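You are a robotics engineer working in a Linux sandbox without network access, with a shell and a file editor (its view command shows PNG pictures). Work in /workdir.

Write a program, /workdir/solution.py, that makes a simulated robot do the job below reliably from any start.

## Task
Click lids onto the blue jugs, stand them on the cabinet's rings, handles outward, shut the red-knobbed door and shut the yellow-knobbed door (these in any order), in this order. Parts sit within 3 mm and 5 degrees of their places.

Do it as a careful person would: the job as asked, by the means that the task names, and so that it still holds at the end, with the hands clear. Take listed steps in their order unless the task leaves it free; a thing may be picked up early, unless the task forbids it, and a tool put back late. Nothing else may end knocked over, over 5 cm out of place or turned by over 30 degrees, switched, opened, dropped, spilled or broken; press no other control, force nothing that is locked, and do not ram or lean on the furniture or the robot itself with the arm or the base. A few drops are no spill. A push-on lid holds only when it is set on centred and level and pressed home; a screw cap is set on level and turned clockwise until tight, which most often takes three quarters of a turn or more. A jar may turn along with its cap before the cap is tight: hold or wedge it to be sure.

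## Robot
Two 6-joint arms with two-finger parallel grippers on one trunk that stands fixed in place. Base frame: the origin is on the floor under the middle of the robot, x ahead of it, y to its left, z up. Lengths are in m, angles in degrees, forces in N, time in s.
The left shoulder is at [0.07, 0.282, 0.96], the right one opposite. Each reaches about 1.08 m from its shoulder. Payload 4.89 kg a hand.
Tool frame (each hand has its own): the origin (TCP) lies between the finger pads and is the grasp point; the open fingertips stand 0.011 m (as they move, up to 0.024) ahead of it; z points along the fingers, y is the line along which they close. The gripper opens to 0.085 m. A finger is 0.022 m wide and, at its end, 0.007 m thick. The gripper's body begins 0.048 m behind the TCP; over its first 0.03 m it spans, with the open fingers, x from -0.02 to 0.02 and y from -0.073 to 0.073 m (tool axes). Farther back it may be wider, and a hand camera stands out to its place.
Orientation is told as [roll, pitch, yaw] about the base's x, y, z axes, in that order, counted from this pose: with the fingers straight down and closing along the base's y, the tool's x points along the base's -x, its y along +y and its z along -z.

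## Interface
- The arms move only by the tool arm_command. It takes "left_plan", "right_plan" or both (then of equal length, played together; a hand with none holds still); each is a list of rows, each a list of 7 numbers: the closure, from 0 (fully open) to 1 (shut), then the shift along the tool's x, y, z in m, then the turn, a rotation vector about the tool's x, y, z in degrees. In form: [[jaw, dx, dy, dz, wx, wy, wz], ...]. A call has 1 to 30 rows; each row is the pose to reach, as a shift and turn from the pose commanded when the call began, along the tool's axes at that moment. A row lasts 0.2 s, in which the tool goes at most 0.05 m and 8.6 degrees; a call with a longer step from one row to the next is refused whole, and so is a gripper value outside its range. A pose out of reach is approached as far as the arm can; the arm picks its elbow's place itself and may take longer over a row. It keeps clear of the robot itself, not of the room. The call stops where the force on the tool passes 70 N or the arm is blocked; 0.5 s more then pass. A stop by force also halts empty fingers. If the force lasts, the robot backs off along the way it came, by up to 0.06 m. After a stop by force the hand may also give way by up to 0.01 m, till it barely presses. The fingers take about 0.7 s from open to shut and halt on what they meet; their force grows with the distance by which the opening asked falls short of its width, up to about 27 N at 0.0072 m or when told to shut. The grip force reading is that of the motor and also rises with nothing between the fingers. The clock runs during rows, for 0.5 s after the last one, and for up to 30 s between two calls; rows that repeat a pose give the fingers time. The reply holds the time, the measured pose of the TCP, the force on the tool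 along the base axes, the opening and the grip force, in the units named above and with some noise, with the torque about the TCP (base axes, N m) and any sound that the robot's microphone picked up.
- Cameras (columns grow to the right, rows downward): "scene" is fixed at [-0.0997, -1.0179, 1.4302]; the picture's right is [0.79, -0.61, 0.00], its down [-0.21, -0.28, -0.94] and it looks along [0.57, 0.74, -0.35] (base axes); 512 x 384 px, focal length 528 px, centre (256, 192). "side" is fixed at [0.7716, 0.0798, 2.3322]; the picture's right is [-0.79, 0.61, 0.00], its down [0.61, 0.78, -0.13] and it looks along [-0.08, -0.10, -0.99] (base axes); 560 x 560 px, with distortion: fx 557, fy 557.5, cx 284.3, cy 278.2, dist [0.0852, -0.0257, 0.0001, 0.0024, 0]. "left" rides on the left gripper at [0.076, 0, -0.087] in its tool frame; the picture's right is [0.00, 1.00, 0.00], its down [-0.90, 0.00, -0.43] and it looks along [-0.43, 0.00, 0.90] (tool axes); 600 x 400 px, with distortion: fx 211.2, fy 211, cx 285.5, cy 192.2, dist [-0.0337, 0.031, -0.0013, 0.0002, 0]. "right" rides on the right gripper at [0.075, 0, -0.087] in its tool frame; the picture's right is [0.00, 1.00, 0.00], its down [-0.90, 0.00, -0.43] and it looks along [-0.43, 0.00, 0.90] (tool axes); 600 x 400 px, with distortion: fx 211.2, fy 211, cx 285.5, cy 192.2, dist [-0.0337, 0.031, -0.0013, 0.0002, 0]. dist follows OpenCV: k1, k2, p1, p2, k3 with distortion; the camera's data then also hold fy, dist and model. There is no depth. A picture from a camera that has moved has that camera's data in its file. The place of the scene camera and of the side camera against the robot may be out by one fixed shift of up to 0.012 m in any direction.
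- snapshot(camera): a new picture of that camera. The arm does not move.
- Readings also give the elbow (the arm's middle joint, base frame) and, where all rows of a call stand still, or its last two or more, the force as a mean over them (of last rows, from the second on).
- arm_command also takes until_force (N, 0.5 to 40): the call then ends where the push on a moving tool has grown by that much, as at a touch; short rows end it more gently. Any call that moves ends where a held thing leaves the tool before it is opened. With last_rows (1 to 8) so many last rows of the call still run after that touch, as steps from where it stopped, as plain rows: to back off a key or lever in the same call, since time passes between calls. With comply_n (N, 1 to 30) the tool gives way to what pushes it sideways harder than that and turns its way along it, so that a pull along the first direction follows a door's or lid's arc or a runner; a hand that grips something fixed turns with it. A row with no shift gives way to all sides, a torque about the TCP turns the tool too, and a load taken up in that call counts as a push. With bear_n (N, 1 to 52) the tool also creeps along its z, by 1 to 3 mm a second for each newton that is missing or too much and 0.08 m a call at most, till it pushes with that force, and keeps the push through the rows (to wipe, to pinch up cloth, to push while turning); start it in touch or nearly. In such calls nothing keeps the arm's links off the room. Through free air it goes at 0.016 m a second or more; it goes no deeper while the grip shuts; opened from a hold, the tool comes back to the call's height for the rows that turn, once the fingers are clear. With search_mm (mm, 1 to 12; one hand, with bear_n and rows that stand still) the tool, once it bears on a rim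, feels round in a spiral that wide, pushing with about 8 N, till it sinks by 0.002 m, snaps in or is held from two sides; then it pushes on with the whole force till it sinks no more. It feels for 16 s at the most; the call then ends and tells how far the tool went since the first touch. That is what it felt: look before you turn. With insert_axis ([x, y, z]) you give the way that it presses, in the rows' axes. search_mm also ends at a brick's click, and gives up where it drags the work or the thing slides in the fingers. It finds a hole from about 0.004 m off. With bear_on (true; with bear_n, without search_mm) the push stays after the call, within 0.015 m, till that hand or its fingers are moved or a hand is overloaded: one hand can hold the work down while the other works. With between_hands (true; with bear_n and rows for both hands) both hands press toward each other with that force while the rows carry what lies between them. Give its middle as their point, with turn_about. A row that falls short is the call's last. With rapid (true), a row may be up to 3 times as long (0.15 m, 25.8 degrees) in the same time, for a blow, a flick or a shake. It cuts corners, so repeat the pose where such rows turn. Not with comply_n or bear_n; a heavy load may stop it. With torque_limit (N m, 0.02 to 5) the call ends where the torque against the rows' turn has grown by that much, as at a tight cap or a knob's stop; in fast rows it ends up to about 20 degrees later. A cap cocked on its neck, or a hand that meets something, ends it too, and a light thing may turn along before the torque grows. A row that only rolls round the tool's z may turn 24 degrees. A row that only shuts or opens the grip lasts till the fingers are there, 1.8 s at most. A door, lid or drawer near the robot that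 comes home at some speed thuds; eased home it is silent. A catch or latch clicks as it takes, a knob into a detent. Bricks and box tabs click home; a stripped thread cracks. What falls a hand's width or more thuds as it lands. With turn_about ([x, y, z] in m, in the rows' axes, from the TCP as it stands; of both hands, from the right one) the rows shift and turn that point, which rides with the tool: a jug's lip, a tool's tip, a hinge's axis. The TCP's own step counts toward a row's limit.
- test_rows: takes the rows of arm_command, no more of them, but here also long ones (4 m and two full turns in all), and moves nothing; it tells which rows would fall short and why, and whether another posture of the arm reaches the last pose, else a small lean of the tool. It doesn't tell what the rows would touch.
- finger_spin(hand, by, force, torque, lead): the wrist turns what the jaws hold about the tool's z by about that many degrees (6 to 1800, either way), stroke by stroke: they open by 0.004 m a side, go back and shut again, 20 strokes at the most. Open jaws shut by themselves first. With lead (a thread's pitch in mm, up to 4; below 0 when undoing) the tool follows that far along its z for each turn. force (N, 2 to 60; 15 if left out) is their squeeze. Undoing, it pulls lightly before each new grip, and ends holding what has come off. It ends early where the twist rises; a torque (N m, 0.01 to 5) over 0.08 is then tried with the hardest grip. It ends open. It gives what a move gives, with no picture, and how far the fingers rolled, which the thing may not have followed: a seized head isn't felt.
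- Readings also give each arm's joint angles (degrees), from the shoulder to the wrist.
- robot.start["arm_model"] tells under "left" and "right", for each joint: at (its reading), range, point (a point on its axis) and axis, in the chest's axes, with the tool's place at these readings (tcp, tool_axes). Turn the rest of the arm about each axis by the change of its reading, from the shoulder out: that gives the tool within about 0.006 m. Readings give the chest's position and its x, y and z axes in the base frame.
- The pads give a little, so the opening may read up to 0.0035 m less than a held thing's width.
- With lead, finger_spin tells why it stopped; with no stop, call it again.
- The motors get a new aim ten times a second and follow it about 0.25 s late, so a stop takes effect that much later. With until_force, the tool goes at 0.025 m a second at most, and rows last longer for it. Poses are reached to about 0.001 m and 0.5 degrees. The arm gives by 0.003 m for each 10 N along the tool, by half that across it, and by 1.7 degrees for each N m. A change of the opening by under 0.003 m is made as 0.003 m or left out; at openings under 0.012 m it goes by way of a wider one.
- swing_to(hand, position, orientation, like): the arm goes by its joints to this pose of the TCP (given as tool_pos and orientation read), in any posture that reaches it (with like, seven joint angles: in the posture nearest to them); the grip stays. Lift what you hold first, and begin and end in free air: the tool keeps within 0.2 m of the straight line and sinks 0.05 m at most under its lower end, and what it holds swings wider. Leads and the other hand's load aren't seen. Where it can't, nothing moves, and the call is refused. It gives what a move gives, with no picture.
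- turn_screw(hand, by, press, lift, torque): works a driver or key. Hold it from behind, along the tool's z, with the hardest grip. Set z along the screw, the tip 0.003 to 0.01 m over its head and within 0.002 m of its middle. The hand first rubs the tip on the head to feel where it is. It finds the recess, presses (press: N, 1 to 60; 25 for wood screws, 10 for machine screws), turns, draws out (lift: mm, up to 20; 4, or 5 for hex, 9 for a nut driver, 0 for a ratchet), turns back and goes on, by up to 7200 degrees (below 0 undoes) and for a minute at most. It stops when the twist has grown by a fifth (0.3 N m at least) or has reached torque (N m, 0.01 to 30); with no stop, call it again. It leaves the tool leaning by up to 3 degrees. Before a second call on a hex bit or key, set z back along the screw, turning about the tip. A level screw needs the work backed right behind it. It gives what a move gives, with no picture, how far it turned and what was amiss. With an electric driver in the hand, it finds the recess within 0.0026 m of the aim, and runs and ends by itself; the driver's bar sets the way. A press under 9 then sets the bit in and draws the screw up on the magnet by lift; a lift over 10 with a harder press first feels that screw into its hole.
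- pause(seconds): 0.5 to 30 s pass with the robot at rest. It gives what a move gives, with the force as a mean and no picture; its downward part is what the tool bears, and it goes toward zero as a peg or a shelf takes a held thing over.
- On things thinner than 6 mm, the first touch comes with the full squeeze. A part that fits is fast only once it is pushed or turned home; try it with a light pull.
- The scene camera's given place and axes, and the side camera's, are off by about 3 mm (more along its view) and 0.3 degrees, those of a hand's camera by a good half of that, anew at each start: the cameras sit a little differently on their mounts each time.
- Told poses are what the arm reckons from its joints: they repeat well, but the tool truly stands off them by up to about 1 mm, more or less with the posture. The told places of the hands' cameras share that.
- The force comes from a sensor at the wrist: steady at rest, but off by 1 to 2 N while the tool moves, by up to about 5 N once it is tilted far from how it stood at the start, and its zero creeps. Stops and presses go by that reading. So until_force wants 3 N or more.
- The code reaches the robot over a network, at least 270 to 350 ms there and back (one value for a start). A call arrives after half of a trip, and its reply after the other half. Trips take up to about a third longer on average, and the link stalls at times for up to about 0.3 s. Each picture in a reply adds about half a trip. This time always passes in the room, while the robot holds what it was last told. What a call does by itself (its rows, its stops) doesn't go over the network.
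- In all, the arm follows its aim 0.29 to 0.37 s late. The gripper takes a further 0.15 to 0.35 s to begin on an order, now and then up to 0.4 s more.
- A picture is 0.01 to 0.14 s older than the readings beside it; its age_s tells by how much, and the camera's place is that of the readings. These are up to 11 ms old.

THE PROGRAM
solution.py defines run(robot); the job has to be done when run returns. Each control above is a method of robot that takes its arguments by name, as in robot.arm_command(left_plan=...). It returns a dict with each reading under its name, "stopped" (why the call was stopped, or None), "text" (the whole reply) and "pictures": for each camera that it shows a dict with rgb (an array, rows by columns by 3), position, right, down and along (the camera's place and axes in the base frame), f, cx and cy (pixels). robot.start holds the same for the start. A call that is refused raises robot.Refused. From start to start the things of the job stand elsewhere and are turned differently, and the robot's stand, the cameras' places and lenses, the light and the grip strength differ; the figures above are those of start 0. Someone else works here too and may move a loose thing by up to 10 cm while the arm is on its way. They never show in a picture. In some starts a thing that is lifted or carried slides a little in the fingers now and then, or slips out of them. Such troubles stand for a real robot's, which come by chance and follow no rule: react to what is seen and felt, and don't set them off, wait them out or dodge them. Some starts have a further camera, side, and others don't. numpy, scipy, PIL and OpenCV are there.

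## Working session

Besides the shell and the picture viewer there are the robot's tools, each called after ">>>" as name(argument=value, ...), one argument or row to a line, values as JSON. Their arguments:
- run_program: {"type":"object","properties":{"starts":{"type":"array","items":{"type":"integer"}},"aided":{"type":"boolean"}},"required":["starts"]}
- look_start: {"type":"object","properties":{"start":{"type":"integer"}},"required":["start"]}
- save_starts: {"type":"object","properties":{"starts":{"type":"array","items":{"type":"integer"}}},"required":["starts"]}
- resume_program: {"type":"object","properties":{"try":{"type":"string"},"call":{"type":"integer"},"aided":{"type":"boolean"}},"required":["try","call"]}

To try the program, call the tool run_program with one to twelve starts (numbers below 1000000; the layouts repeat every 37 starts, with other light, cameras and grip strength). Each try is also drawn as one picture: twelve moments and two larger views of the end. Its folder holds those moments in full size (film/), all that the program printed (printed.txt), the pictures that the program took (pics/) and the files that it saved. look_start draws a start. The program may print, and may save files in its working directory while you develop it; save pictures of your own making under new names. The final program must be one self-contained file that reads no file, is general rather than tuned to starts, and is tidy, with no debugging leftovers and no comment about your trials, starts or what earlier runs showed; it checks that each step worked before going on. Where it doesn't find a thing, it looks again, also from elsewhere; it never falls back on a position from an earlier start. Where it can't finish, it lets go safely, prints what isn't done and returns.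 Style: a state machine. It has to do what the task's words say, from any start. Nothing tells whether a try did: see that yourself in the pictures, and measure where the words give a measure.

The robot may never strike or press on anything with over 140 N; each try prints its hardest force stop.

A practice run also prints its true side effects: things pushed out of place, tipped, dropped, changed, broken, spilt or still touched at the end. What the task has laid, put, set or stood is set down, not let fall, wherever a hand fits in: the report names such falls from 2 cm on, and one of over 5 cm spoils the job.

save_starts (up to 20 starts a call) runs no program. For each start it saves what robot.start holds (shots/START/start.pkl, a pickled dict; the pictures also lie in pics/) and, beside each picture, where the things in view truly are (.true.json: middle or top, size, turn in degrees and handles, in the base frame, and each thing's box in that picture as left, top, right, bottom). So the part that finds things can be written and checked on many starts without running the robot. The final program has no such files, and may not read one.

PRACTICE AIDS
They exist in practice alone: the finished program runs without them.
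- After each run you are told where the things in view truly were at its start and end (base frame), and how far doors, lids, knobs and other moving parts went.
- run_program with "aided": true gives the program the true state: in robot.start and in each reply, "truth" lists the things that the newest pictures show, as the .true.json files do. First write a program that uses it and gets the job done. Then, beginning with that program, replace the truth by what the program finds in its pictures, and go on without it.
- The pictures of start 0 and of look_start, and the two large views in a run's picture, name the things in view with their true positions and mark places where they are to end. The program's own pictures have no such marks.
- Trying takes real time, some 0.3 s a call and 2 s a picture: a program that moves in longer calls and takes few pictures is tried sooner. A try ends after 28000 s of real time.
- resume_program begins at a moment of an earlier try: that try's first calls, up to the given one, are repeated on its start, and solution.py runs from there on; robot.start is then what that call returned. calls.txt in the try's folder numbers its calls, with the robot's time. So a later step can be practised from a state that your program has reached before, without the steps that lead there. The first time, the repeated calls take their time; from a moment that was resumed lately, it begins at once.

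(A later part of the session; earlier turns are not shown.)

```bash
cd /workdir/dev; cat p1_geometry.py p4_hands.py p6_things.py
```

```text
"""Clicks lids onto the blue jugs, stands them on the cabinet's rings with the handles outward
and shuts both doors.

A state machine (Job) drives the work. Things are found by fitting their known shapes to the
pictures of the hand cameras; every move is planned against a model of the scene.
Poses are 4 x 4 matrices in the base frame; lengths are in m, angles in degrees.
"""
import itertools
from collections import Counter
from dataclasses import dataclass, field, replace

import cv2
import numpy as np
from scipy import ndimage
from scipy.spatial.transform import Rotation

# ---------------------------------------------------------------------------- shapes of the things

# Jug frame: origin in the middle of the foot, z up the axis, x toward the handle.
JUG_HEIGHT = 0.147
JUG_FOOT_RADIUS = 0.0355
JUG_RIM_RADIUS = 0.0454
# The ways it lies: its middle's height, its axis' rise and its handle's turn from straight down.
LYING_WAYS = {'left': (0.0405, 3.8, 66.0), 'right': (0.0405, 3.8, -66.0), 'on handle': (0.083, 10.0, 0.0)}
HANDLE_WIDTH = 0.023
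HANDLE_THICKNESS = 0.009
# Along the handle: the distance from the axis, the height, the thickness and the width.
HANDLE = np.array([[0.0460, 0.1386, 0.0092, 0.0239], [0.0720, 0.1353, 0.0100, 0.0226],
                   [0.0788, 0.1280, 0.0094, 0.0224], [0.0810, 0.1200, 0.0090, 0.0222],
                   [0.0815, 0.1000, 0.0086, 0.0205], [0.0813, 0.0818, 0.0082, 0.0189],
                   [0.0784, 0.0603, 0.0068, 0.0162], [0.0764, 0.0463, 0.0061, 0.0134]])

# Lid frame: origin in the middle of the plug's end, z up, x along the tab.
LID_RADIUS = 0.0446
LID_PLUG_RADIUS = 0.0425
LID_FLANGE = 0.025
LID_HEIGHT = 0.046
LID_SEAT = 0.128
TAB_LENGTH = 0.032
TAB_WIDTH = 0.012

# Cabinet frame: origin on the board midway between the hinges, x to the right, y into the cabinet.
CABINET_HALF_WIDTH = 0.1835
CABINET_DEPTH = 0.157
CABINET_HEIGHT = 0.255
CABINET_WALL = 0.0115
CABINET_FLOOR = 0.0095
RING_RADIUS = 0.041
RING_SPOTS = np.array([[-0.1125, 0.095], [0.0, 0.095], [0.1125, 0.095]])
DOOR_WIDTH = 0.183
DOOR_THICKNESS = 0.013
DOOR_STOP = 120.0
DOOR_SIDE = {'red': -1, 'yellow': 1}
KNOB = (0.1676, 0.0276, 0.150)
KNOB_RADIUS = 0.012
BOARD_X, BOARD_Y, BOARD_THICKNESS = 0.43, (-0.186, 0.174), 0.012
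TABLE_EDGE = -0.21

X, Y, Z = np.eye(3)

# ---------------------------------------------------------------------------------------- poses


def shift(x=0.0, y=0.0, z=0.0):
    pose = np.eye(4)
    pose[:3, 3] = x, y, z
    return pose


def turn(axis, degrees):
    pose = np.eye(4)
    pose[:3, :3] = Rotation.from_rotvec(np.multiply(axis, degrees), degrees=True).as_matrix()
    return pose


def nudge(values):
    """The pose given by a shift (m) and a rotation vector (rad)."""
    pose = shift(*values[:3])
    pose[:3, :3] = Rotation.from_rotvec(values[3:]).as_matrix()
    return pose


inverse = np.linalg.inv
FINGERS_DOWN = np.diag([-1.0, 1.0, -1.0, 1.0])


def hand_pose(point, heading=0.0, lean=0.0, roll=0.0):
    """The tool at a point, its fingers leaning from straight down toward a heading."""
    return shift(*point) @ turn(Z, heading) @ turn(Y, -lean) @ FINGERS_DOWN @ turn(Z, roll)


def apply(pose, points):
    return np.asarray(points, float) @ np.swapaxes(pose[..., :3, :3], -1, -2) + (
        pose[..., None, :3, 3] if pose.ndim > 2 else pose[:3, 3])


def unit(vectors):
    return vectors / np.maximum(np.linalg.norm(vectors, axis=-1, keepdims=True), 1e-12)


def wrap(degrees):
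    return (degrees + 180.0) % 360.0 - 180.0


def heading_of(vector):
    return np.degrees(np.arctan2(vector[1], vector[0]))


def tilt_of(pose):
    return np.degrees(np.arccos(np.clip(pose[2, 2], -1.0, 1.0)))


def gap(a, b):
    """The distance and the angle between two poses."""
    cosine = (np.sum(a[..., :3, :3] * b[..., :3, :3], axis=(-1, -2)) - 1.0) / 2.0
    return (np.linalg.norm(a[..., :3, 3] - b[..., :3, 3], axis=-1),
            np.degrees(np.arccos(np.clip(cosine, -1.0, 1.0))))


def along(a, b, parts):
    """The poses at these parts of the straight way from a to b."""
    parts = np.asarray(parts)[:, None]
    swing = Rotation.from_matrix(a[:3, :3].T @ b[:3, :3]).as_rotvec()
    poses = np.tile(np.eye(4), (len(parts), 1, 1))
    poses[:, :3, :3] = a[:3, :3] @ Rotation.from_rotvec(parts * swing).as_matrix()
    poses[:, :3, 3] = a[:3, 3] + parts * (b[:3, 3] - a[:3, 3])
    return poses


def between(a, b, step, step_angle):
    """Evenly spaced poses on the straight way from a to b, without a and with b."""
    distance, angle = gap(a, b)
    count = int(max(1, np.ceil(distance / step), np.ceil(angle / step_angle)))
    return along(a, b, np.arange(1, count + 1) / count)


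def circle(radius, height, count=48):
    angle = np.arange(count) * 2.0 * np.pi / count
    return np.stack([radius * np.cos(angle), radius * np.sin(angle), np.full(count, height)], 1)


def beads(a, b, radius, count):
    """A row of spheres (x, y, z, radius) from a to b."""
    return np.c_[np.linspace(a, b, count), np.full(count, radius)]


def moved(pose, spheres):
    return np.c_[apply(pose, spheres[:, :3]), spheres[:, 3]]


def jug_radius(height):
    return np.interp(height, [0.0, 0.12, JUG_HEIGHT], [JUG_FOOT_RADIUS, 0.043, JUG_RIM_RADIUS])


def standing(x, y, z, heading):
    return shift(x, y, z) @ turn(Z, heading)


def lying(x, y, z, heading, way):
    """A jug on its side on a top at height z, its middle over x, y and its mouth toward the heading."""
    height, rise, roll = LYING_WAYS[way]
    return standing(x, y, z + height, heading) @ turn(Y, 90.0 - rise) @ standing(0.0, 0.0, -JUG_HEIGHT / 2, roll)


# -------------------------------------------------------------------------------- driving the arms


class Trouble(Exception):
    """A step did not work out."""


class Hand:
    """One arm with its gripper and camera: sends poses as rows and keeps the newest readings."""

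    ROWS = 30

    def __init__(self, robot, side, readings, chest):
        self.robot, self.side, self.readings = robot, side, readings
        self.kinematics = Kinematics(robot.start['arm_model'][side], chest)
        self.outward = np.sign(self.kinematics.base[1])
        self.park = hand_pose(self.kinematics.base + [0.36, 0.14 * self.outward, 0.24], 15.0 * self.outward)
        self.eye = apply(inverse(self.pose), robot.start['pictures'][side]['position'])
        self.mount = np.eye(4)  # how the camera stands off its told pose
        self.aim = self.pose
        self.opening = FULL_OPENING
        self.heard = ''
        self.load = None
        self.held = None  # the load's pose in the tool's frame

    @property
    def pose(self):
        pose = shift(*self.readings[self.side + '_tool_pos'])
        angles = self.readings[self.side + '_orientation']
        pose[:3, :3] = Rotation.from_euler('xyz', angles, degrees=True).as_matrix()
        return pose @ FINGERS_DOWN

    @property
    def width(self):
        return self.readings[self.side + '_gripper_width']

    @property
    def force(self):
        return np.array(self.readings[self.side + '_ft_force'])

    def holding(self, pose):
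        """The tool's pose that brings the load to a pose."""
        return pose @ inverse(self.held)

    def look(self):
        return View(self.robot.snapshot(camera=self.side)['pictures'][self.side], self)

    def send(self, poses, **options):
        """Plays the poses as the rows of one call; returns why it stopped early, if it did."""
        steps = inverse(self.aim) @ np.array(poses)
        turns = Rotation.from_matrix(steps[:, :3, :3]).as_rotvec(degrees=True)
        closure = np.full(len(steps), np.clip(1.0 - self.opening / FULL_OPENING, 0.0, 1.0))
        plan = {self.side + '_plan': np.c_[closure, steps[:, :3, 3], turns].tolist()}
        try:
            reply = self.robot.arm_command(**plan, **options)
        except self.robot.Refused as refusal:
            raise Trouble(f'the {self.side} arm refused a move: {refusal}') from refusal
        self.readings.update(reply)
        self.heard = ' '.join(line for line in reply['text'].splitlines() if line.startswith('heard'))
        self.aim = self.pose if reply['stopped'] else poses[-1]
        if self.load is not None:
            self.load.pose = self.pose @ self.held
        return reply['stopped']

    def go(self, goal, speed=0.2, tolerance=0.002):
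        """Moves straight through free air, easing in and out."""
        for _ in range(3):
            distance, angle = gap(self.aim, goal)
            rows = max(7.5 * distance / speed, angle / 5.3 * max(1.0, 0.12 / speed), 2.0)
            calls = int(np.ceil(rows / (self.ROWS - 1)))
            parts = np.linspace(0.0, 1.0, int(np.ceil(rows / calls)) + 1)[1:]
            for end in along(self.aim, goal, np.arange(1, calls + 1) / calls):
                stopped = self.send([*along(self.aim, end, parts ** 2 * (3.0 - 2.0 * parts)), end])
                if stopped:
                    raise Trouble(f'the {self.side} arm was stopped: {stopped}')
            distance, angle = gap(self.pose, goal)
            if distance < tolerance and angle < 1.0:
                return
            self.aim = self.pose
        if distance > 0.005 or angle > 3.0:
            raise Trouble(f'the {self.side} arm fell short of a pose')

    def follow(self, way):
        """Goes through the way points; False if there are none."""
        for pose in way or ():
            self.go(pose, 0.22 if self.load is None else 0.15)
        return bool(way)

    def feel(self, goal, force, step=0.005):
        """Moves straight and slowly until it meets that much force; returns the way that is left."""
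        line = between(self.aim, goal, step, 1.0)
        for first in range(0, len(line), self.ROWS):
            if self.send(line[first:first + self.ROWS], until_force=force):
                break
        return gap(self.pose, goal)[0]

    def grip(self, opening):
        if opening != self.opening:
            self.opening = opening
            self.send([self.aim])

    def press_down(self, sound, limit):
        """Pushes down in small steps up to a force; True if the sound was heard."""
        start = self.aim
        self.send([start] * 2)
        slack = self.force[2]
        for depth in np.arange(0.003, 0.03, 0.003):
            stopped = self.send([shift(z=-depth) @ start] * 3)
            if stopped or sound in self.heard or self.force[2] - slack > limit:
                break
        heard = sound in self.heard
        self.go(shift(z=min(self.pose[2, 3] - start[2, 3], 0.0)) @ start, 0.06)
        return heard


# --------------------------------------------------------------------------- finding jugs and lids


def lathe(*profile):
    return np.concatenate([circle(radius, height) for radius, height in profile])


def mouth(radius, height):
    """A circle drawn out to a spout opposite the handle."""
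    points = circle(1.0, 0.0, 72)
    off_spout = np.degrees(np.arccos(-points[:, 0]))
    return points * (radius + 0.0045 * np.maximum(1.0 - off_spout / 30.0, 0.0) ** 1.5)[:, None] + height * Z


def jug_parts():
    along = unit(np.gradient(HANDLE[:, :2], axis=0))
    corners = [(out * a, side * b) for a, b in ((0.5, 0.3), (0.225, 0.5)) for out in (1, -1) for side in (1, -1)]
    sections = [[(r + out * thick * up, side * wide, h - out * thick * ahead) for out, side in corners]
                for (r, h, thick, wide), (ahead, up) in zip(HANDLE, along)]
    return [lathe((JUG_FOOT_RADIUS, 0.0), (0.0366, 0.004), (0.0429, 0.12)),
            np.r_[lathe((0.0429, 0.118), (0.0443, 0.121)), mouth(JUG_RIM_RADIUS, JUG_HEIGHT)],
            *(np.array(a + b) for a, b in zip(sections, sections[1:]))]


LID_SHAPE = Shape([lathe((LID_PLUG_RADIUS, 0.0), (LID_PLUG_RADIUS, 0.0205)),
                   lathe((LID_RADIUS, 0.0205), (LID_RADIUS, LID_FLANGE), (0.02, 0.03))])
OPEN_JUG_SHAPE = Shape(jug_parts(), [mouth(0.0444, JUG_HEIGHT - 0.0008)], haze=0.5)
LIDDED_JUG_SHAPE = Shape(jug_parts() + [LID_SHAPE.parts[1] + LID_SEAT * Z], haze=0.5)


def shape_of(thing):
    return LID_SHAPE if isinstance(thing, Lid) else LIDDED_JUG_SHAPE if thing.lidded else OPEN_JUG_SHAPE


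def fit_resting(views, thing, screens, reaches=WIDE, spread=0.008):
    """Fits the pose of a thing that stands or lies about where it is thought to."""
    if tilt_of(thing.pose) > 1.0:
        middle = shift(*thing.middle)
        centred = inverse(middle) @ thing.pose
        return fit(views, shape_of(thing),
                   lambda values, _: middle @ nudge(values[:6]) @ centred @ nudge([0, 0, 0, 0, 0, values[6]]),
                   (spread, spread, 0.002, 0.02, 0.02, 0.1, 0.08), screens, reaches)
    found = fit(views, shape_of(thing), lambda values, _: slid(thing.pose, values),
                (spread, spread, 0.0005, 1e-6 if isinstance(thing, Lid) else 0.1), screens, reaches)
    shows_handle = np.sum(found.points[:, 0] > 0.06) >= 6
    found.pose = slid(thing.pose, found.values * [1, 1, 0, shows_handle])
    return found


def fit_again(views, thing, screens):
    """Fits a resting thing close to its known pose, or farther off where that is clearly better."""
    close, far = (fit_resting(views, thing, screens, reaches) for reaches in (NARROW, WIDE))
    return far if far.support > close.support + 0.02 else close


def fit_held(view, thing, screens):
    """Fits the pose of a thing in the fingers, in which it may have slid down or swung."""
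    def attempt(spread, reaches, sunk=0.0, swung=0.0):
        held = turn(Y, swung) @ inverse(view.tool) @ shift(z=-sunk) @ thing.pose
        return fit([view], shape_of(thing), lambda values, _: view.tool @ nudge(values) @ held,
                   spread, screens, reaches)

    twist = 0.004 if isinstance(thing, Lid) else 0.015
    still = max((attempt((0.002, 0.001, 0.001, twist, 0.004, twist), reaches) for reaches in (NARROW, WIDE)),
                key=lambda found: found.support)
    slipped = max((attempt((0.004, 0.001, 0.004, twist, 0.06, twist), WIDE, sunk, swung)
                   for sunk, swung in ((0.0, 0.0), (0.006, 0.0), (0.012, 0.0), (0.002, 10.0), (0.002, -10.0))),
                  key=lambda found: found.support)
    return slipped if slipped.support > still.support + 0.05 else still


def contrast(views, thing, screens):
    """How much bluer it is just inside than just outside the silhouette of a supposed thing."""
    falls = [np.zeros(20)]
    for view in views:
        points, normals, _ = Shape(shape_of(thing).parts).outline(view, thing.pose)
        seen = view.sees(apply(thing.pose, points), screens)
        pixels, across = view.project(apply(thing.pose, points[seen])), 3.0 * normals[seen]
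        falls.append(view.sample(view.blue, pixels - across) - view.sample(view.blue, pixels + across))
    return np.clip(np.concatenate(falls), -0.1, 0.1).mean()


def blue_spots(views, scene, window, height, templates, count):
    """The places in a window of the cabinet's plan where, at a height over the top, the pairs of
    points of a template lie inside and outside something blue; each with its template's number."""
    step, margin = 0.005, 22
    (left, right), (front, back) = window
    plan = np.mgrid[left - margin * step:right + margin * step:step,
                    front - margin * step:back + margin * step:step, 0:1][..., 0]
    points = apply(scene.cabinet, np.moveaxis(plan, 0, -1))
    points[..., 2] += height - BOARD_THICKNESS / 3
    screens = Scene(scene.cabinet, scene.doors).screens()
    maps = np.float32([np.where(view.sees(points, screens), view.sample(view.blue, view.project(points)), np.nan)
                       for view in views])

    def offset(point):
        i, j = np.round(np.divide(point[:2], step)).astype(int) + margin
        return maps[:, i:maps.shape[1] - 2 * margin + i, j:maps.shape[2] - 2 * margin + j]

    votes = []
    for inner, outer in templates:
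        total, seen = 0.0, len(inner) / 2
        for a, b in zip(inner, outer):
            fall = np.clip(offset(a) - offset(b), -0.1, 0.1)
            total, seen = total + np.nansum(fall, axis=0), seen + np.isfinite(fall).sum(axis=0)
        votes.append(total / seen)
    best = np.max(votes, axis=0)
    peaks = np.argwhere((best == ndimage.maximum_filter(best, 11)) & (best > 0.025))
    peaks = peaks[np.argsort(-best[tuple(peaks.T)])[:count]]
    spots = points[tuple(peaks.T + margin)]
    spots[:, 2] = scene.top_under(spots, 0.03)
    return zip(spots, np.argmax(votes, axis=0)[tuple(peaks.T)])


def guesses(views, scene, window, count):
    """Groups of supposed things: in each group the ways that one blue spot may be explained."""
    disc = [(circle(0.039, 0.0, 24), circle(0.055, 0.0, 24))]
    for point, _ in blue_spots(views, scene, window, LID_FLANGE, disc, count):
        yield [Lid(standing(*point, 0.0))]
    for point, _ in blue_spots(views, scene, window, JUG_HEIGHT, disc, count):
        yield [Jug(standing(*point, heading)) for heading in range(0, 360, 15)]
    border = np.array([(x, y, 0.0) for x in (-1.0, -0.5, 0.0, 0.5, 1.0) for y in (-1.0, 0.0, 1.0)
                       if abs(x) == 1.0 or y])
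    outer = border * [0.06, 0.06, 0.0] + 0.04 * X * border * (border[:, 1:2] == 0.0)
    headings = range(0, 180, 15)
    oblongs = [[apply(turn(Z, heading), points) for points in (border * [0.06, 0.028, 0.0], outer)]
               for heading in headings]
    for ways in (('left', 'right'), ('on handle',)):
        for point, k in blue_spots(views, scene, window, LYING_WAYS[ways[0]][0], oblongs, count):
            heading = headings[k] + heading_of(scene.cabinet[:3, 0])
            yield [Jug(lying(*point, heading + back, way)) for back in (0, 180) for way in ways]


def shows_lid(views, pose, screens):
    """Whether the views show the deep blue of a lid where one at that pose would be."""
    points = apply(pose, circle(0.025, LID_FLANGE, 12))
    blues = np.concatenate([np.zeros(2)] + [view.sample(view.blue, view.project(points[view.sees(points, screens)]))
                                            for view in views])
    return np.median(blues) > 0.28


def tab_turn(views, pose, screens):
    """By how much the tab of a lid is turned from the x axis of its pose."""
    turns = np.arange(-90.0, 90.0, 3.0)
    frames = np.array([pose @ turn(Z, degrees) for degrees in turns])
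    merits = np.zeros(len(turns))
    for view in views:
        eye = inverse(frames) @ view.camera[:, 3]
        ends = np.array([[(-0.013, y, 0.0455), (0.013, y, 0.0455)] for y in (-0.006, 0.006)]
                        + [[(-0.015, 0.006, 0.029), (0.015, 0.006, 0.029)], [(0.016, -0.005, 0.029), (0.016, 0.005, 0.029)]])
        for (a, b), count in zip(ends, (8, 8, 9, 3)):
            facing = np.c_[np.sign(eye[:, :2]), np.ones(len(turns))][:, None]
            points = apply(frames, np.linspace(a, b, count) * facing)
            pixels = view.project(points)
            across = 1.2 * unit(pixels[:, -1:] - pixels[:, :1])[..., ::-1] * [1.0, -1.0]
            steps = (view.sample(view.light, pixels + across) - view.sample(view.light, pixels - across))
            merits += count * np.sqrt(abs(np.mean(steps * view.sees(points, screens), axis=1)))
    return turns[ndimage.gaussian_filter1d(merits, 1.0, mode='wrap').argmax()]


def door_angle(views, scene, colour):
    """How far a door stands open, by its knob; None if the views don't show the knob."""
    angles = np.arange(-3.0, DOOR_STOP + 3.0, 0.5)
    knobs = np.array([apply(scene.door_frame(colour, angle), KNOB) for angle in angles])
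    merits = np.zeros(len(angles))
    for view in views:
        tint = view.colours[colour]
        size = view.focal[0] * KNOB_RADIUS / np.linalg.norm(knobs - view.camera[:3, 3], axis=1)
        inner, outer = (view.sample(tint, view.project(knobs)[:, None]
                                    + size[:, None, None] * circle(radius, 0.0, 12)[:, :2]) for radius in (0.45, 1.9))
        merits += np.maximum(inner.mean(axis=1) - np.percentile(outer, 75, axis=1) - 0.02, 0.0) * view.sees(knobs)
    best = merits.argmax()
    near = (abs(angles - angles[best]) < 6.0) * np.maximum(merits - merits[best] / 2, 0.0)
    return float(np.clip(near @ angles / near.sum(), 0.0, DOOR_STOP)) if merits[best] > 0.08 else None


def nearest_views(views, thing, screens):
    showing = [view for view in views if view.sees(thing.middle + circle(0.04, 0.0, 6), screens).mean() > 0.4]
    return sorted(showing, key=lambda view: np.linalg.norm(view.camera[:3, 3] - thing.middle))[:4]


def find_things(views, scene, window, known=(), count=7):
    """The jugs and lids that the views show in a window of the cabinet's plan, besides the known ones."""
    found = Scene(scene.cabinet, scene.doors, *([t for t in known if isinstance(t, kind)] for kind in (Jug, Lid)))
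    screens, fits = found.screens(), []
    for group in guesses(views, scene, window, count):
        near = nearest_views(views, group[0], screens)
        for thing in sorted(group, key=lambda guess: -contrast(near, guess, screens))[:3]:
            if isinstance(thing, Jug) and shows_lid(near, thing.pose @ thing.seat(), screens):
                thing.tab = 0.0
            result = fit_resting(near, thing, screens)
            thing.pose = result.pose
            if isinstance(thing, Jug) or shows_lid(near, thing.pose, screens):
                fits.append((result.support * min(1.0, result.count / 80), thing, near))
    things = []
    for support, thing, near in sorted(fits, key=lambda entry: -entry[0]):
        if support > 0.4 and all(np.linalg.norm((thing.middle - other.middle)[:2]) > 0.07 for other in [*known, *things]):
            if isinstance(thing, Lid):
                thing.pose = thing.pose @ turn(Z, tab_turn(near, thing.pose, screens))
            elif thing.lidded:
                thing.tab = tab_turn(near, thing.pose @ thing.seat(), screens)
            things.append(thing)
    return things


def take_stock(views, scene, remembered):
    """Puts the jugs and lids that the views show into the scene, with what is remembered of them."""
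    scene.jugs, scene.lids = [], []
    kept = []
    for thing in remembered:
        screens = Scene(scene.cabinet, scene.doors, [other for other in remembered if other is not thing]).screens()
        near = nearest_views(views, thing, screens)
        found = fit_again(near, thing, screens)
        if found.support * min(1.0, found.count / 80) > 0.45 and scene.rests(thing) and not thing.missed:
            thing.pose = found.pose
            kept.append(thing)
    things = kept + find_things(views, scene, ((-0.85, 0.85), (-0.2, 0.24)), kept)
    scene.lids = [thing for thing in things if isinstance(thing, Lid)]
    scene.jugs = [thing for thing in things if isinstance(thing, Jug)]
    lost = [thing for thing in remembered if isinstance(thing, Jug) and thing not in kept]
    lid_came_off = len(scene.lids) > len(RING_SPOTS) - sum(getattr(thing, 'clicked', False) for thing in remembered)
    for jug in scene.jugs:
        if jug not in kept and lost:
            old = min(lost, key=lambda old: np.linalg.norm(old.middle - jug.middle) + (old.lidded != jug.lidded))
            lost.remove(old)
            jug.failures, jug.clicked = old.failures, old.clicked and (jug.lidded or not lid_came_off)
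            if jug.clicked and not jug.lidded:
                jug.tab = old.tab
        if not jug.clicked:
            jug.tab, screens = None, scene.screens((jug,))
            near, seat = nearest_views(views, jug, screens), jug.pose @ jug.seat()
            if jug.upright and shows_lid(near, seat, screens):
                scene.lids.append(Lid(seat @ turn(Z, tab_turn(near, seat, screens))))


def ring_as_seen(view, scene, ring):
    """The pose of a jug on a ring, by the rings that this view shows."""
    found = fit([view], RINGS, lambda values, _: slid(scene.cabinet, values), (0.001, 0.001, 0.0003, 0.002),
                scene.screens(), NEAR)
    return found.pose @ inverse(scene.cabinet) @ ring if found.support > 0.4 else ring
```

```bash
cd /workdir/dev; cat p5_vision.py devlog.py summ.py rlib.py q2.py
```

```text
# ------------------------------------------------------------------------------------------ seeing


class View:
    """A picture of a hand camera, with the hand's state when it was taken."""

    def __init__(self, picture, hand):
        self.hand, self.tool = hand, hand.pose
        self.told = camera_pose(picture)
        self.focal = np.array([picture['f'], picture.get('fy', picture['f'])])
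        self.centre = np.array([picture['cx'], picture['cy']])
        self.distortion = picture.get('dist', np.zeros(5))
        self.free = self.past_gripper(picture['rgb'].shape[:2], hand.width)
        rgb = cv2.GaussianBlur(picture['rgb'].astype(np.float32), (0, 0), 0.7)
        red, green, blue = cv2.split(rgb / colour_cast(rgb[self.free > 0.0]))
        total = red + green + blue + 30.0
        self.blue = (green + blue - 2.0 * red) / total
        self.crisp = (green + blue - 2.0 * red) / cv2.GaussianBlur(total, (0, 0), 5.0)
        self.colours = {'red': (red - green) / total, 'yellow': (green - blue) / total}
        self.light = np.log(total)

    @property
    def camera(self):
        return self.told @ self.hand.mount

    def project(self, points):
        return self.pixels(apply(inverse(self.camera), points))

    def pixels(self, points):
        """Where points in the camera's frame lie in the picture."""
        x, y = np.clip(np.moveaxis(points[..., :2] / np.maximum(points[..., 2:], 1e-3), -1, 0), -2.0, 2.0)
        k1, k2, p1, p2, k3 = self.distortion
        square = x * x + y * y
        radial = np.maximum(1.0 + square * (k1 + square * (k2 + square * k3)), 0.8)
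        return self.centre + self.focal * np.stack([
            x * radial + 2.0 * p1 * x * y + p2 * (square + 2.0 * x * x),
            y * radial + 2.0 * p2 * x * y + p1 * (square + 2.0 * y * y)], -1)

    def past_gripper(self, size, opening):
        """1 where the picture shows the room, 0 where the gripper is in the way."""
        free = np.zeros(size, np.float32)
        free[3:-3, 3:-3] = 1.0
        for part in gripper_parts(opening):
            corners = self.pixels(apply(inverse(self.camera) @ self.tool, part))
            cv2.fillConvexPoly(free, cv2.convexHull(corners.round().astype(np.int32)), 0.0)
        return cv2.erode(free, np.ones((9, 9), np.uint8))

    @staticmethod
    def sample(image, pixels):
        return ndimage.map_coordinates(image, [pixels[..., 1], pixels[..., 0]], order=1)

    def sees(self, points, screens=()):
        """Which of the points are in the picture and hidden by neither the gripper nor the screens."""
        return (self.sample(self.free, self.project(points)) > 0.99) & ~hidden(self.camera[:3, 3], points, screens)

    def edges(self, pixels, normals, lines, reach):
        """How far along each normal, within reach pixels, the blue ends or (lines) peaks, and how sharply."""
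        steps = np.arange(-reach - 3.0, reach + 3.1, 0.5)
        profile = self.sample(self.blue if reach > 2.0 else self.crisp,
                              pixels[:, None] + steps[:, None] * normals[:, None])
        fall = np.where(lines[:, None], profile[:, 5:-5] - (profile[:, :-10] + profile[:, 10:]) / 2,
                        profile[:, 3:-7] - profile[:, 7:-3])
        steps = steps[5:-5]
        peaks = (fall[:, 1:-1] >= fall[:, :-2]) & (fall[:, 1:-1] > fall[:, 2:])
        merit = peaks * np.sqrt(np.maximum(fall[:, 1:-1], 0.0)) * np.exp(-0.5 * (steps[1:-1] / reach) ** 2)
        rows, best = np.arange(len(pixels)), merit.argmax(axis=1) + 1
        before, peak, after = (fall[rows, best + k] for k in (-1, 0, 1))
        fine = np.clip((after - before) / np.maximum(4.0 * peak - 2.0 * (before + after), 1e-9), -0.5, 0.5)
        return steps[best] + 0.5 * fine, peak * (merit.max(axis=1) > 0.0)


def colour_cast(colours):
    """The tint of the nearly grey ones among the colours."""
    tints = colours / (colours.mean(axis=1, keepdims=True) + 1.0)
    return np.median(tints[np.ptp(tints, axis=1) <= max(0.25, np.ptp(tints, axis=1).min())], axis=0) + 1e-6


def camera_pose(picture):
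    pose = np.eye(4)
    pose[:3] = np.transpose([picture[key] for key in ('right', 'down', 'along', 'position')])
    return pose


def gripper_parts(opening):
    """Convex point sets that cover what a hand's camera sees of its gripper."""
    half, tip = opening / 2, tip_reach(opening)
    elbow = np.interp(opening, [0.0, 0.045, FULL_OPENING], [0.056, 0.061, 0.063])
    sections = [(0.010, half, half + 0.0075, tip), (0.009, half, half + 0.012, tip - 0.027),
                (0.009, half, half + 0.027, tip - 0.05), (0.011, 0.0, elbow + 0.008, tip - 0.096)]
    rings = [[(x, y, z) for x in (-wide, wide) for y in (inner, outer)] for wide, inner, outer, z in sections]
    fingers = [np.array(a + b) * [1, side, 1] for a, b in zip(rings, rings[1:]) for side in (1, -1)]
    return fingers + [np.array(list(itertools.product((-0.02, 0.03), (-0.04, 0.04), (-0.048, -0.09))))]


def hidden(eye, points, screens):
    """Which of the points have one of the solids between them and the eye."""
    blocked = np.zeros(np.shape(points)[:-1], bool)
    for solid in screens:
        half = np.add(solid.half, [0.9 * solid.radius, 0.9 * solid.radius, 0.0])
        origin = apply(inverse(solid.pose), eye)
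        ray = apply(inverse(solid.pose), points) - origin + 1e-12
        near, far = (-half - origin) / ray, (half - origin) / ray
        enters, leaves = np.minimum(near, far).max(axis=-1), np.maximum(near, far).min(axis=-1)
        blocked |= (enters < leaves) & (leaves > 0.0) & (leaves < 1.0)
    return blocked


@dataclass
class Shape:
    """What a thing looks like: convex parts that give its silhouette, and closed thin lines."""
    parts: list
    lines: list = ()
    haze: float = 0.1  # by how many pixels the whole silhouette may look too wide or too narrow

    def outline(self, view, pose):
        """Points of the silhouette and the lines in the thing's frame, their outward normals in
        the picture, and which of them belong to lines."""
        seen = inverse(view.camera) @ pose
        hulls = []
        for part in self.parts:
            pixels = view.pixels(apply(seen, part))
            order = cv2.convexHull(pixels.astype(np.float32), returnPoints=False)[:, 0]
            hulls.append((part[order], pixels[order], outward(pixels[order], 0)))
        lines = [view.pixels(apply(seen, line)) for line in self.lines]
        pieces = [(line, outward(pixels, 1), np.ones(len(line), bool)) for line, pixels in zip(self.lines, lines)]
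        for k, (corners, pixels, normals) in enumerate(hulls):
            ends = np.cumsum(np.linalg.norm(np.roll(pixels, -1, 0) - pixels, axis=1) + 1e-9)
            along = np.arange(1.0, ends[-1], max(2.5, ends[-1] / 150))
            side = np.searchsorted(ends, along)
            left = ((ends[side] - along) / np.diff(ends, prepend=0.0)[side])[:, None]
            points = left * corners[side] + (1.0 - left) * np.roll(corners, -1, 0)[side]
            probes = view.pixels(apply(seen, points))
            clear = np.ones(len(points), bool)
            for _, other, other_normals in hulls[:k] + hulls[k + 1:]:
                for ahead in (0.5, 3.0):
                    beyond = (probes + ahead * normals[side]) @ other_normals.T - np.sum(other * other_normals, 1)
                    clear &= beyond.max(axis=1, initial=-1.0) > 0.0
            for line in lines:
                clear &= np.linalg.norm(probes[:, None] - line, axis=2).min(axis=1) > 3.0
            pieces.append((points[clear], normals[side][clear], np.zeros(clear.sum(), bool)))
        return [np.concatenate(piece) for piece in zip(*pieces)]


def outward(corners, back):
    """The normals of a convex polygon's sides (back 0) or at its corners (back 1)."""
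    normals = unit((np.roll(corners, -1, 0) - np.roll(corners, back, 0))[:, ::-1] * [1.0, -1.0])
    return normals * np.sign(np.sum(normals * (corners - corners.mean(axis=0))))


@dataclass
class Fit:
    pose: np.ndarray
    values: np.ndarray
    support: float  # the share of the outline in view that lies on an edge
    points: np.ndarray  # of the outline in view, in the thing's frame

    @property
    def count(self):
        return len(self.points)


# How many pixels from the outline the rounds of a fit look for edges.
WIDE, NEAR, NARROW = (8.0, 5.0, 3.0, 2.0, 2.0), (3.0, 2.0, 2.0), (2.0, 2.0, 2.0)


def fit(views, shape, pose_of, spread, screens=(), reaches=WIDE):
    """Finds the values, expected to lie within their spread, for which the shape at
    pose_of(values, view) has its outline on the edges in the views."""
    spread, values = np.array(spread), np.zeros(len(spread))
    for reach in reaches:
        rows = []
        for view in views:
            pose = pose_of(values, view)
            points, normals, lines = shape.outline(view, pose)
            seen = view.sees(apply(pose, points), screens)
            if seen.sum() >= 5:
                points, normals, lines = points[seen], normals[seen], lines[seen]
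                pixels = view.project(apply(pose, points))
                slopes = [100.0 * np.sum((view.project(apply(pose_of(values + step, view), points)) - pixels)
                                         * normals, 1) for step in np.diag(spread) / 100.0]
                rows.append((*view.edges(pixels, normals, lines, reach),
                             np.transpose([*slopes, shape.haze * ~lines]), points))
        if not rows:
            return Fit(pose_of(values, None), values, 0.0, np.zeros((0, 3)))
        offsets, strengths, slopes, points = (np.concatenate(column) for column in zip(*rows))
        misses = offsets
        for scale in np.linspace(reach, reach / 3.0, 6):
            weights = np.clip(strengths / 0.06, 0.0, 1.0) ** 2 / (1.0 + (misses / scale) ** 2) ** 2 * 2.0 / reach
            step = np.linalg.solve((slopes.T * weights) @ slopes + np.eye(len(values) + 1),
                                   (slopes.T * weights) @ offsets - np.r_[values / spread, 0.0])
            misses = offsets - slopes @ step
        values = values + step[:-1] * spread
    on_edge = np.clip(strengths / 0.04, 0.0, 1.0) * np.exp(-0.5 * (misses / 0.9) ** 2)
    return Fit(pose_of(values, None), values, float(on_edge.mean()), points)


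def slid(pose, values):
    """A pose after a shift in x, y, z and a turn (rad) about the upright through its origin."""
    return shift(*pose[:3, 3] + values[:3]) @ nudge([0, 0, 0, 0, 0, values[3]]) @ shift(*-pose[:3, 3]) @ pose


RINGS = Shape([], [circle(RING_RADIUS, CABINET_FLOOR) + (x, y, 0.0) for x, y in RING_SPOTS])


def ring_filter(radius, step, width):
    """Weights that respond to a thin circle on a grid."""
    reach = int((radius + 4 * width) / step)
    across = (np.hypot(*np.mgrid[-reach:reach + 1, -reach:reach + 1]) * step - radius) / width
    on, beside = np.exp(-across ** 2 / 2), np.exp(-(abs(across) - 2.5) ** 2 / 2)
    return on / on.sum() - beside / beside.sum()


def find_cabinet(views):
    """The cabinet's pose, from the row of rings on its floor; None if the views don't show it."""
    step, corner = 0.004, np.array([0.35, -0.65])
    grid = corner + np.moveaxis(np.mgrid[:230, :325], 0, -1) * step
    lines = [cv2.morphologyEx(view.blue, cv2.MORPH_TOPHAT, np.ones((7, 7))).clip(0.0, 0.12) * view.free
             for view in views]
    headings = np.arange(0.0, 180.0, 1.0)
    row = np.stack([np.cos(np.radians(headings)), np.sin(np.radians(headings))]) * RING_SPOTS[2, 0] / step
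    guesses = []
    for height in np.arange(0.55, 0.9, 0.01):
        points = np.dstack([grid, np.full(grid.shape[:2], height)])
        votes = sum(view.sample(line, view.project(points)) for view, line in zip(views, lines))
        votes = cv2.filter2D(votes, -1, ring_filter(RING_RADIUS, step, step))
        peaks = np.argwhere(votes == ndimage.maximum_filter(votes, 9))
        for peak in peaks[np.argsort(-votes[tuple(peaks.T)])[:8]]:
            three = np.array([ndimage.map_coordinates(votes, peak[:, None] + k * row, order=1) for k in (-1, 0, 1)])
            merit = three.min(axis=0) + three.mean(axis=0)
            pose = standing(*corner + peak * step, height, headings[merit.argmax()])
            if pose[:2, 1] @ pose[:2, 3] < 0.0:
                pose = pose @ turn(Z, 180.0)
            guesses.append((merit.max(), pose @ shift(0.0, -RING_SPOTS[1, 1], -CABINET_FLOOR)))
    fits = [fit(views, RINGS, lambda values, _, pose=pose: slid(pose, values), (0.01, 0.01, 0.01, 0.03),
                Scene(pose).walls(), NEAR)
            for _, pose in sorted(guesses, key=lambda guess: -guess[0])[:4]]
    best = max(fits, key=lambda found: found.support * found.count)
    return best.pose if best.support > 0.5 and best.count > 100 else None


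def calibrate(views, scene, hands):
    """Fits the cabinet's pose and how each camera sits on its mount to views of the rings."""
    def pose_of(values, view):
        pose = slid(scene.cabinet, values)
        if view is None:
            return pose
        first = 4 + 6 * hands.index(view.hand)
        return view.camera @ inverse(view.camera @ nudge(values[first:first + 6])) @ pose

    found = fit(views, RINGS, pose_of, [0.01, 0.01, 0.01, 0.03] + ([0.0008] * 3 + [0.0013] * 3) * len(hands),
                scene.screens(), (5.0, 3.0, 2.0, 2.0))
    scene.cabinet = found.pose
    for hand, values in zip(hands, found.values[4:].reshape(-1, 6)):
        hand.mount = hand.mount @ nudge(values)
    return found


# ---- DEV LOGGING
import pickle, time, sys, traceback, copy
np.set_printoptions(precision=1, suppress=True, linewidth=200)
LOG = open('log.txt', 'w'); REC = []; CALLS = [0]; JOB = [None]; T0 = time.time()
def log(*a): print(*a, file=LOG, flush=True)
def short(t): return 'touch' if t and 'as much as was asked' in t else t
class Proxy:
    def __init__(s, robot): s.r = robot; s.start = robot.start; s.Refused = robot.Refused; s.truth = None; s.time = 0
    def arm_command(s, **k):
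        rep = s.r.arm_command(**k); CALLS[0] += 1; s.time = rep['time']
        side = 'left' if 'left_plan' in k else 'right'
        h = [l for l in rep['text'].splitlines() if l.startswith('heard')]
        if rep['stopped'] or h: log('      #%d %s stop=%r F=%s w=%.4f %s' % (CALLS[0], side[0], short(rep["stopped"]), np.array(rep[side + '_ft_force']), rep[side + '_gripper_width'], h))
        return rep
    def snapshot(s, **k):
        rep = s.r.snapshot(**k); CALLS[0] += 1; s.truth = rep.get('truth'); s.pic = dict(rep['pictures'][k['camera']]); s.pic.pop('rgb'); return rep
def plain(t): return dict(kind=type(t).__name__, pose=t.pose.copy(), tab=getattr(t, 'tab', None), clicked=getattr(t, 'clicked', None), id=id(t))
_look = Hand.look
def look(hand):
    v = _look(hand); v.n = CALLS[0]; v.truth = hand.robot.truth; S = JOB[0].scene
    REC.append(dict(n=v.n, pic=hand.robot.pic, side=hand.side, tool=hand.pose, width=hand.width, mount=hand.mount.copy(), truth=v.truth, state=JOB[0].now,
                    cabinet=S.cabinet, doors=dict(S.doors), things=[plain(t) for t in S.jugs + S.lids], load=id(hand.load), thing=id(JOB[0].move.thing) if JOB[0].move else None,
                    kind=JOB[0].move.grasp.kind if JOB[0].move else None))
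    pickle.dump(REC, open('dump.pkl', 'wb'))
    return v
Hand.look = look
def err(thing, T, pose=None):
    if not T: return ''
    pose = thing.pose if pose is None else pose
    isjug = isinstance(thing, Jug); c = apply(pose, [0.0185, 0, 0.0735] if isjug else [0, 0, 0.023])
    C = [t for t in T if t['name'] == ('small blue jug' if isjug else 'blue lid')]
    if not C: return 'not in truth'
    t = min(C, key=lambda t: np.linalg.norm(t['centre'] - c))
    return 'err %s %s dyaw %.0f tilt %s/%.0f' % (((c - t['centre']) * 1000), ((apply(pose, [0.0805, 0, 0.093]) - t['handles'][0]) * 1000) if isjug else '',
        wrap(2 * (heading_of(pose[:3, 1]) - t['yaw'])) / 2, t['tilt'], tilt_of(pose))
_locate = Job.locate
def locate(s, thing, views):
    before = thing.pose; scr = s.scene.screens((thing,)); f = fit_again(views, thing, scr); g = fit_resting(views[-1:], replace(thing, pose=f.pose), scr, NARROW)
    log('    locate #%d %s n%d sup %.2f/%.2f cnt %d moved %s %.1fdeg' % (views[-1].n, type(thing).__name__, len(views), f.support, g.support, g.count, (f.pose - before)[:3, 3] * 1000, gap(f.pose, before)[1]), err(thing, views[-1].truth, f.pose))
    _locate(s, thing, views)
Job.locate = locate
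_fit_held = fit_held
def fit_held(view, thing, screens):
    f = _fit_held(view, thing, screens)
    log('    held #%d %s sup %.2f cnt %d w %.4f moved %s %.1fdeg' % (view.n, type(thing).__name__, f.support, f.count, view.hand.width, (f.pose - thing.pose)[:3, 3] * 1000, gap(f.pose, thing.pose)[1]), err(thing, view.truth, f.pose))
    return f
_ring = ring_as_seen
def ring_as_seen(view, scene, ring):
    r = _ring(view, scene, ring); log('    ring seen off', (inverse(ring) @ r)[:3, 3] * 1000); return r
_on = Job.on_ring
def on_ring(s, jug):
    o = inverse(s.scene.nearest_ring(jug)) @ jug.pose; r = _on(s, jug); log('    off ring', o[:3, 3] * 1000, '%.1fdeg' % heading_of(o[:3, 0]), r); return r
Job.on_ring = on_ring
_door = door_angle
def door_angle(views, scene, colour):
    r = _door(views, scene, colour); log('    door', colour, r, [t['now'] for t in (views[-1].truth or []) if colour in t['name'] and 'now' in t] if views else ''); return r
_lower = Job.lower
def lower(s, pose):
    r = _lower(s, pose); log('    lowered to %.1f' % (r * 1000)); return r
Job.lower = lower
_feel = Hand.feel
def feel(h, goal, force, step=0.005):
    r = _feel(h, goal, force, step)
    if r > 0.002: log('    feel left %.1f' % (r * 1000))
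    return r
Hand.feel = feel
_stock = take_stock
def take_stock(views, scene, remembered):
    _stock(views, scene, remembered); T = [t for v in views for t in (v.truth or [])]
    log('  stock from %d views; doors %s cabinet %s %.1f' % (len(views), scene.doors, scene.cabinet[:3, 3] * 1000, heading_of(scene.cabinet[:3, 0])), [(t['pivot'], t['now']) for t in {t['name']: t for t in T if 'door' in t['name']}.values()])
    for t in scene.jugs + scene.lids: log('    ', type(t).__name__, scene.local(t.pose[:3, 3]) * 1000, 'kept' * (t in remembered), getattr(t, 'tab', ''), getattr(t, 'clicked', ''), err(t, T))
def desc(S, m):
    t = m.target; l = S.local(t[:3, 3]); tool = m.thing.pose @ m.grasp.tool; f = S.local(m.thing.pose[:3, 3])
    return '%s %s %s %.0f>%.0f (%.2f,%.2f)>(%.2f,%.2f) %s c%.1f' % (m.hand.side, type(m.thing).__name__, m.grasp.kind, 180 - tilt_of(tool), 180 - tilt_of(t @ m.grasp.tool), f[0], f[1], l[0], l[1], 'lie' * int(tilt_of(t) > 30), m.cost)
def wrap_state(name):
    f = getattr(Job, name)
    def g(s):
        s.now = name; log('%s #%d t=%.0f real=%.0f' % (name.upper() if name == 'approach' else ' ' + name, CALLS[0], s.hands[0].robot.time, time.time() - T0), desc(s.scene, s.move) if name == 'approach' else '')
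        if time.time() - T0 > CAP and name != 'finish': log('TIME CAP'); return s.finish
        try: return f(s)
        except Trouble as e: log('TROUBLE', name, e); raise
    g.__name__ = name; setattr(Job, name, g)
for _n in 'find_cabinet survey choose approach take carry set_down seat_lid press_lid shelve inspect shut_door recover finish'.split(): wrap_state(_n)
CAP = 1500; Job.MOST_TROUBLES = 5
def run(robot):
    JOB[0] = Job(Proxy(robot))
    try: JOB[0].run()
    except Exception: log('CRASH', traceback.format_exc()); raise
    log('END', dict(JOB[0].tries), 'real=%.0f' % (time.time() - T0))
from rlib import *
import re
np.set_printoptions(precision=1, suppress=True, linewidth=200)
for run in sorted(sum([glob.glob('/workdir/runs/'+a+'*') for a in sys.argv[1:]],[])):
    if not os.path.exists(run+'/log.txt'): print(run,'no log'); continue
    L=open(run+'/log.txt').read().splitlines(); name=run.split('/')[-1]
    pecks=sum(bool(re.match(r'\s+feel left 2\d',l)) for l in L); sup=[float(m.group(1)) for l in L if (m:=re.search(r'(?:held #\d+ \w+ sup |/)(0\.\d\d) cnt',l))]
    slips=[l.split()[1] for l in L if l.strip().startswith('held') and (m:=re.search(r'moved \[(.*?)\] ([\d.]+)deg',l)) and (np.linalg.norm(np.fromstring(m.group(1),sep=' '))>3.5)]
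    print(name,L[-1],'pecks',pecks,'minsup',sorted(sup)[:2],'slips',len(slips),open(run+'/printed.txt').read()[-300:].replace('\n',' | '))
    for k,l in enumerate(L):
        if 'CRASH' in l or 'TIME CAP' in l or ('stop=' in l and 'touch' not in l and 'stop=None' not in l) or 'thud' in l: print('   ',l.strip()[:200])
    D=pickle.load(open(run+'/dump.pkl','rb')); I=[d for d in D if d['state']=='inspect' and d['truth']]
    if I:
        T=[t for d in D for t in d['truth'] or []]; P={t['name'][0]:np.array(t['pivot']) for t in T if 'knobbed' in t['name']}
        cab=[t for t in T if t['name']=='jug cabinet']; C=standing(*(P['r']+P['y'])/2,round(heading_of(P['y']-P['r'])))
        if cab: C[:2,3]=(C[:2,3]+np.array(cab[0]['centre'][:2])-0.0785*C[:2,1])/2
        out=[]
        for t in I[-1]['truth']:
            if t['name']=='small blue jug':
                l=apply(inverse(C),truth_jug(t)[:3,3])[:2]; e=min(l-RING_SPOTS,key=np.linalg.norm)*1000; out.append('%s %.0fdeg'%(e,wrap(t['yaw']-heading_of(C[:3,0]))))
        print('    final',' '.join(out))
from vlib import *
import glob
class RH:
    def __init__(s,side): s.side=side
def load_run(run):
    D=pickle.load(open(f'/workdir/runs/{run}/dump.pkl','rb'))
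    F=sorted([f for f in glob.glob(f'/workdir/runs/{run}/pics/*.png') if '/000_' not in f],key=lambda f:int(f.split('/')[-1].split('_')[0]))
    if len(F)!=len(D): print('pics',len(F),'records',len(D))
    for d,f in zip(D,F): d['file']=f; assert d['side'] in f
    return {d['n']:d for d in D}
def rgb_of(run,d):
    return cv2.imread(d['file'])[...,::-1].copy()
def view_of(run,d,mount=None):
    h=RH(d['side']); h.pose=d['tool']; h.width=d['width']; h.mount=d['mount'] if mount is None else mount
    p=dict(d['pic']); p['rgb']=rgb_of(run,d); v=View(p,h); v.rgb=p['rgb']; v.truth=d['truth']; v.d=d; v.n=d['n']; return v
def scene_of(d):
    S=Scene(d['cabinet'],dict(d['doors'])); thing=None
    for t in d['things']:
        o=Lid(t['pose']) if t['kind']=='Lid' else Jug(t['pose'],t['tab'],t['clicked'])
        (S.lids if t['kind']=='Lid' else S.jugs).append(o)
        if t['id']==d['thing']: thing=o
    return S,thing
from rlib import *
src=open('devlog.py').read(); exec(src[src.index('def err('):src.index('_locate =')])
np.set_printoptions(precision=1, suppress=True, linewidth=200)
run=sys.argv[1]; D=load_run(run)
for n,d in D.items():
    if n>int(sys.argv[2]) or d['state'] in('find_cabinet','survey'): continue
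    v=view_of(run,d); S,th=scene_of(d); scr=S.screens((th,))
    if d['load']==d['thing']:
        f=fit_held(v,th,scr); print(n,d['state'],'held',type(th).__name__,'%.2f'%f.support,err(th,d['truth'],f.pose))
        if d['state']=='seat_lid':
            j=min(S.jugs,key=lambda j:np.linalg.norm((j.middle-th.middle)[:2])); f=fit_again([v],j,S.screens((j,))); print('        jug %.2f %d'%(f.support,f.count),err(j,d['truth'],f.pose))
    elif th is not None:
        f=fit_again([v],th,scr); print(n,d['state'],'rest',type(th).__name__,'%.2f'%f.support,err(th,d['truth'],f.pose))
```

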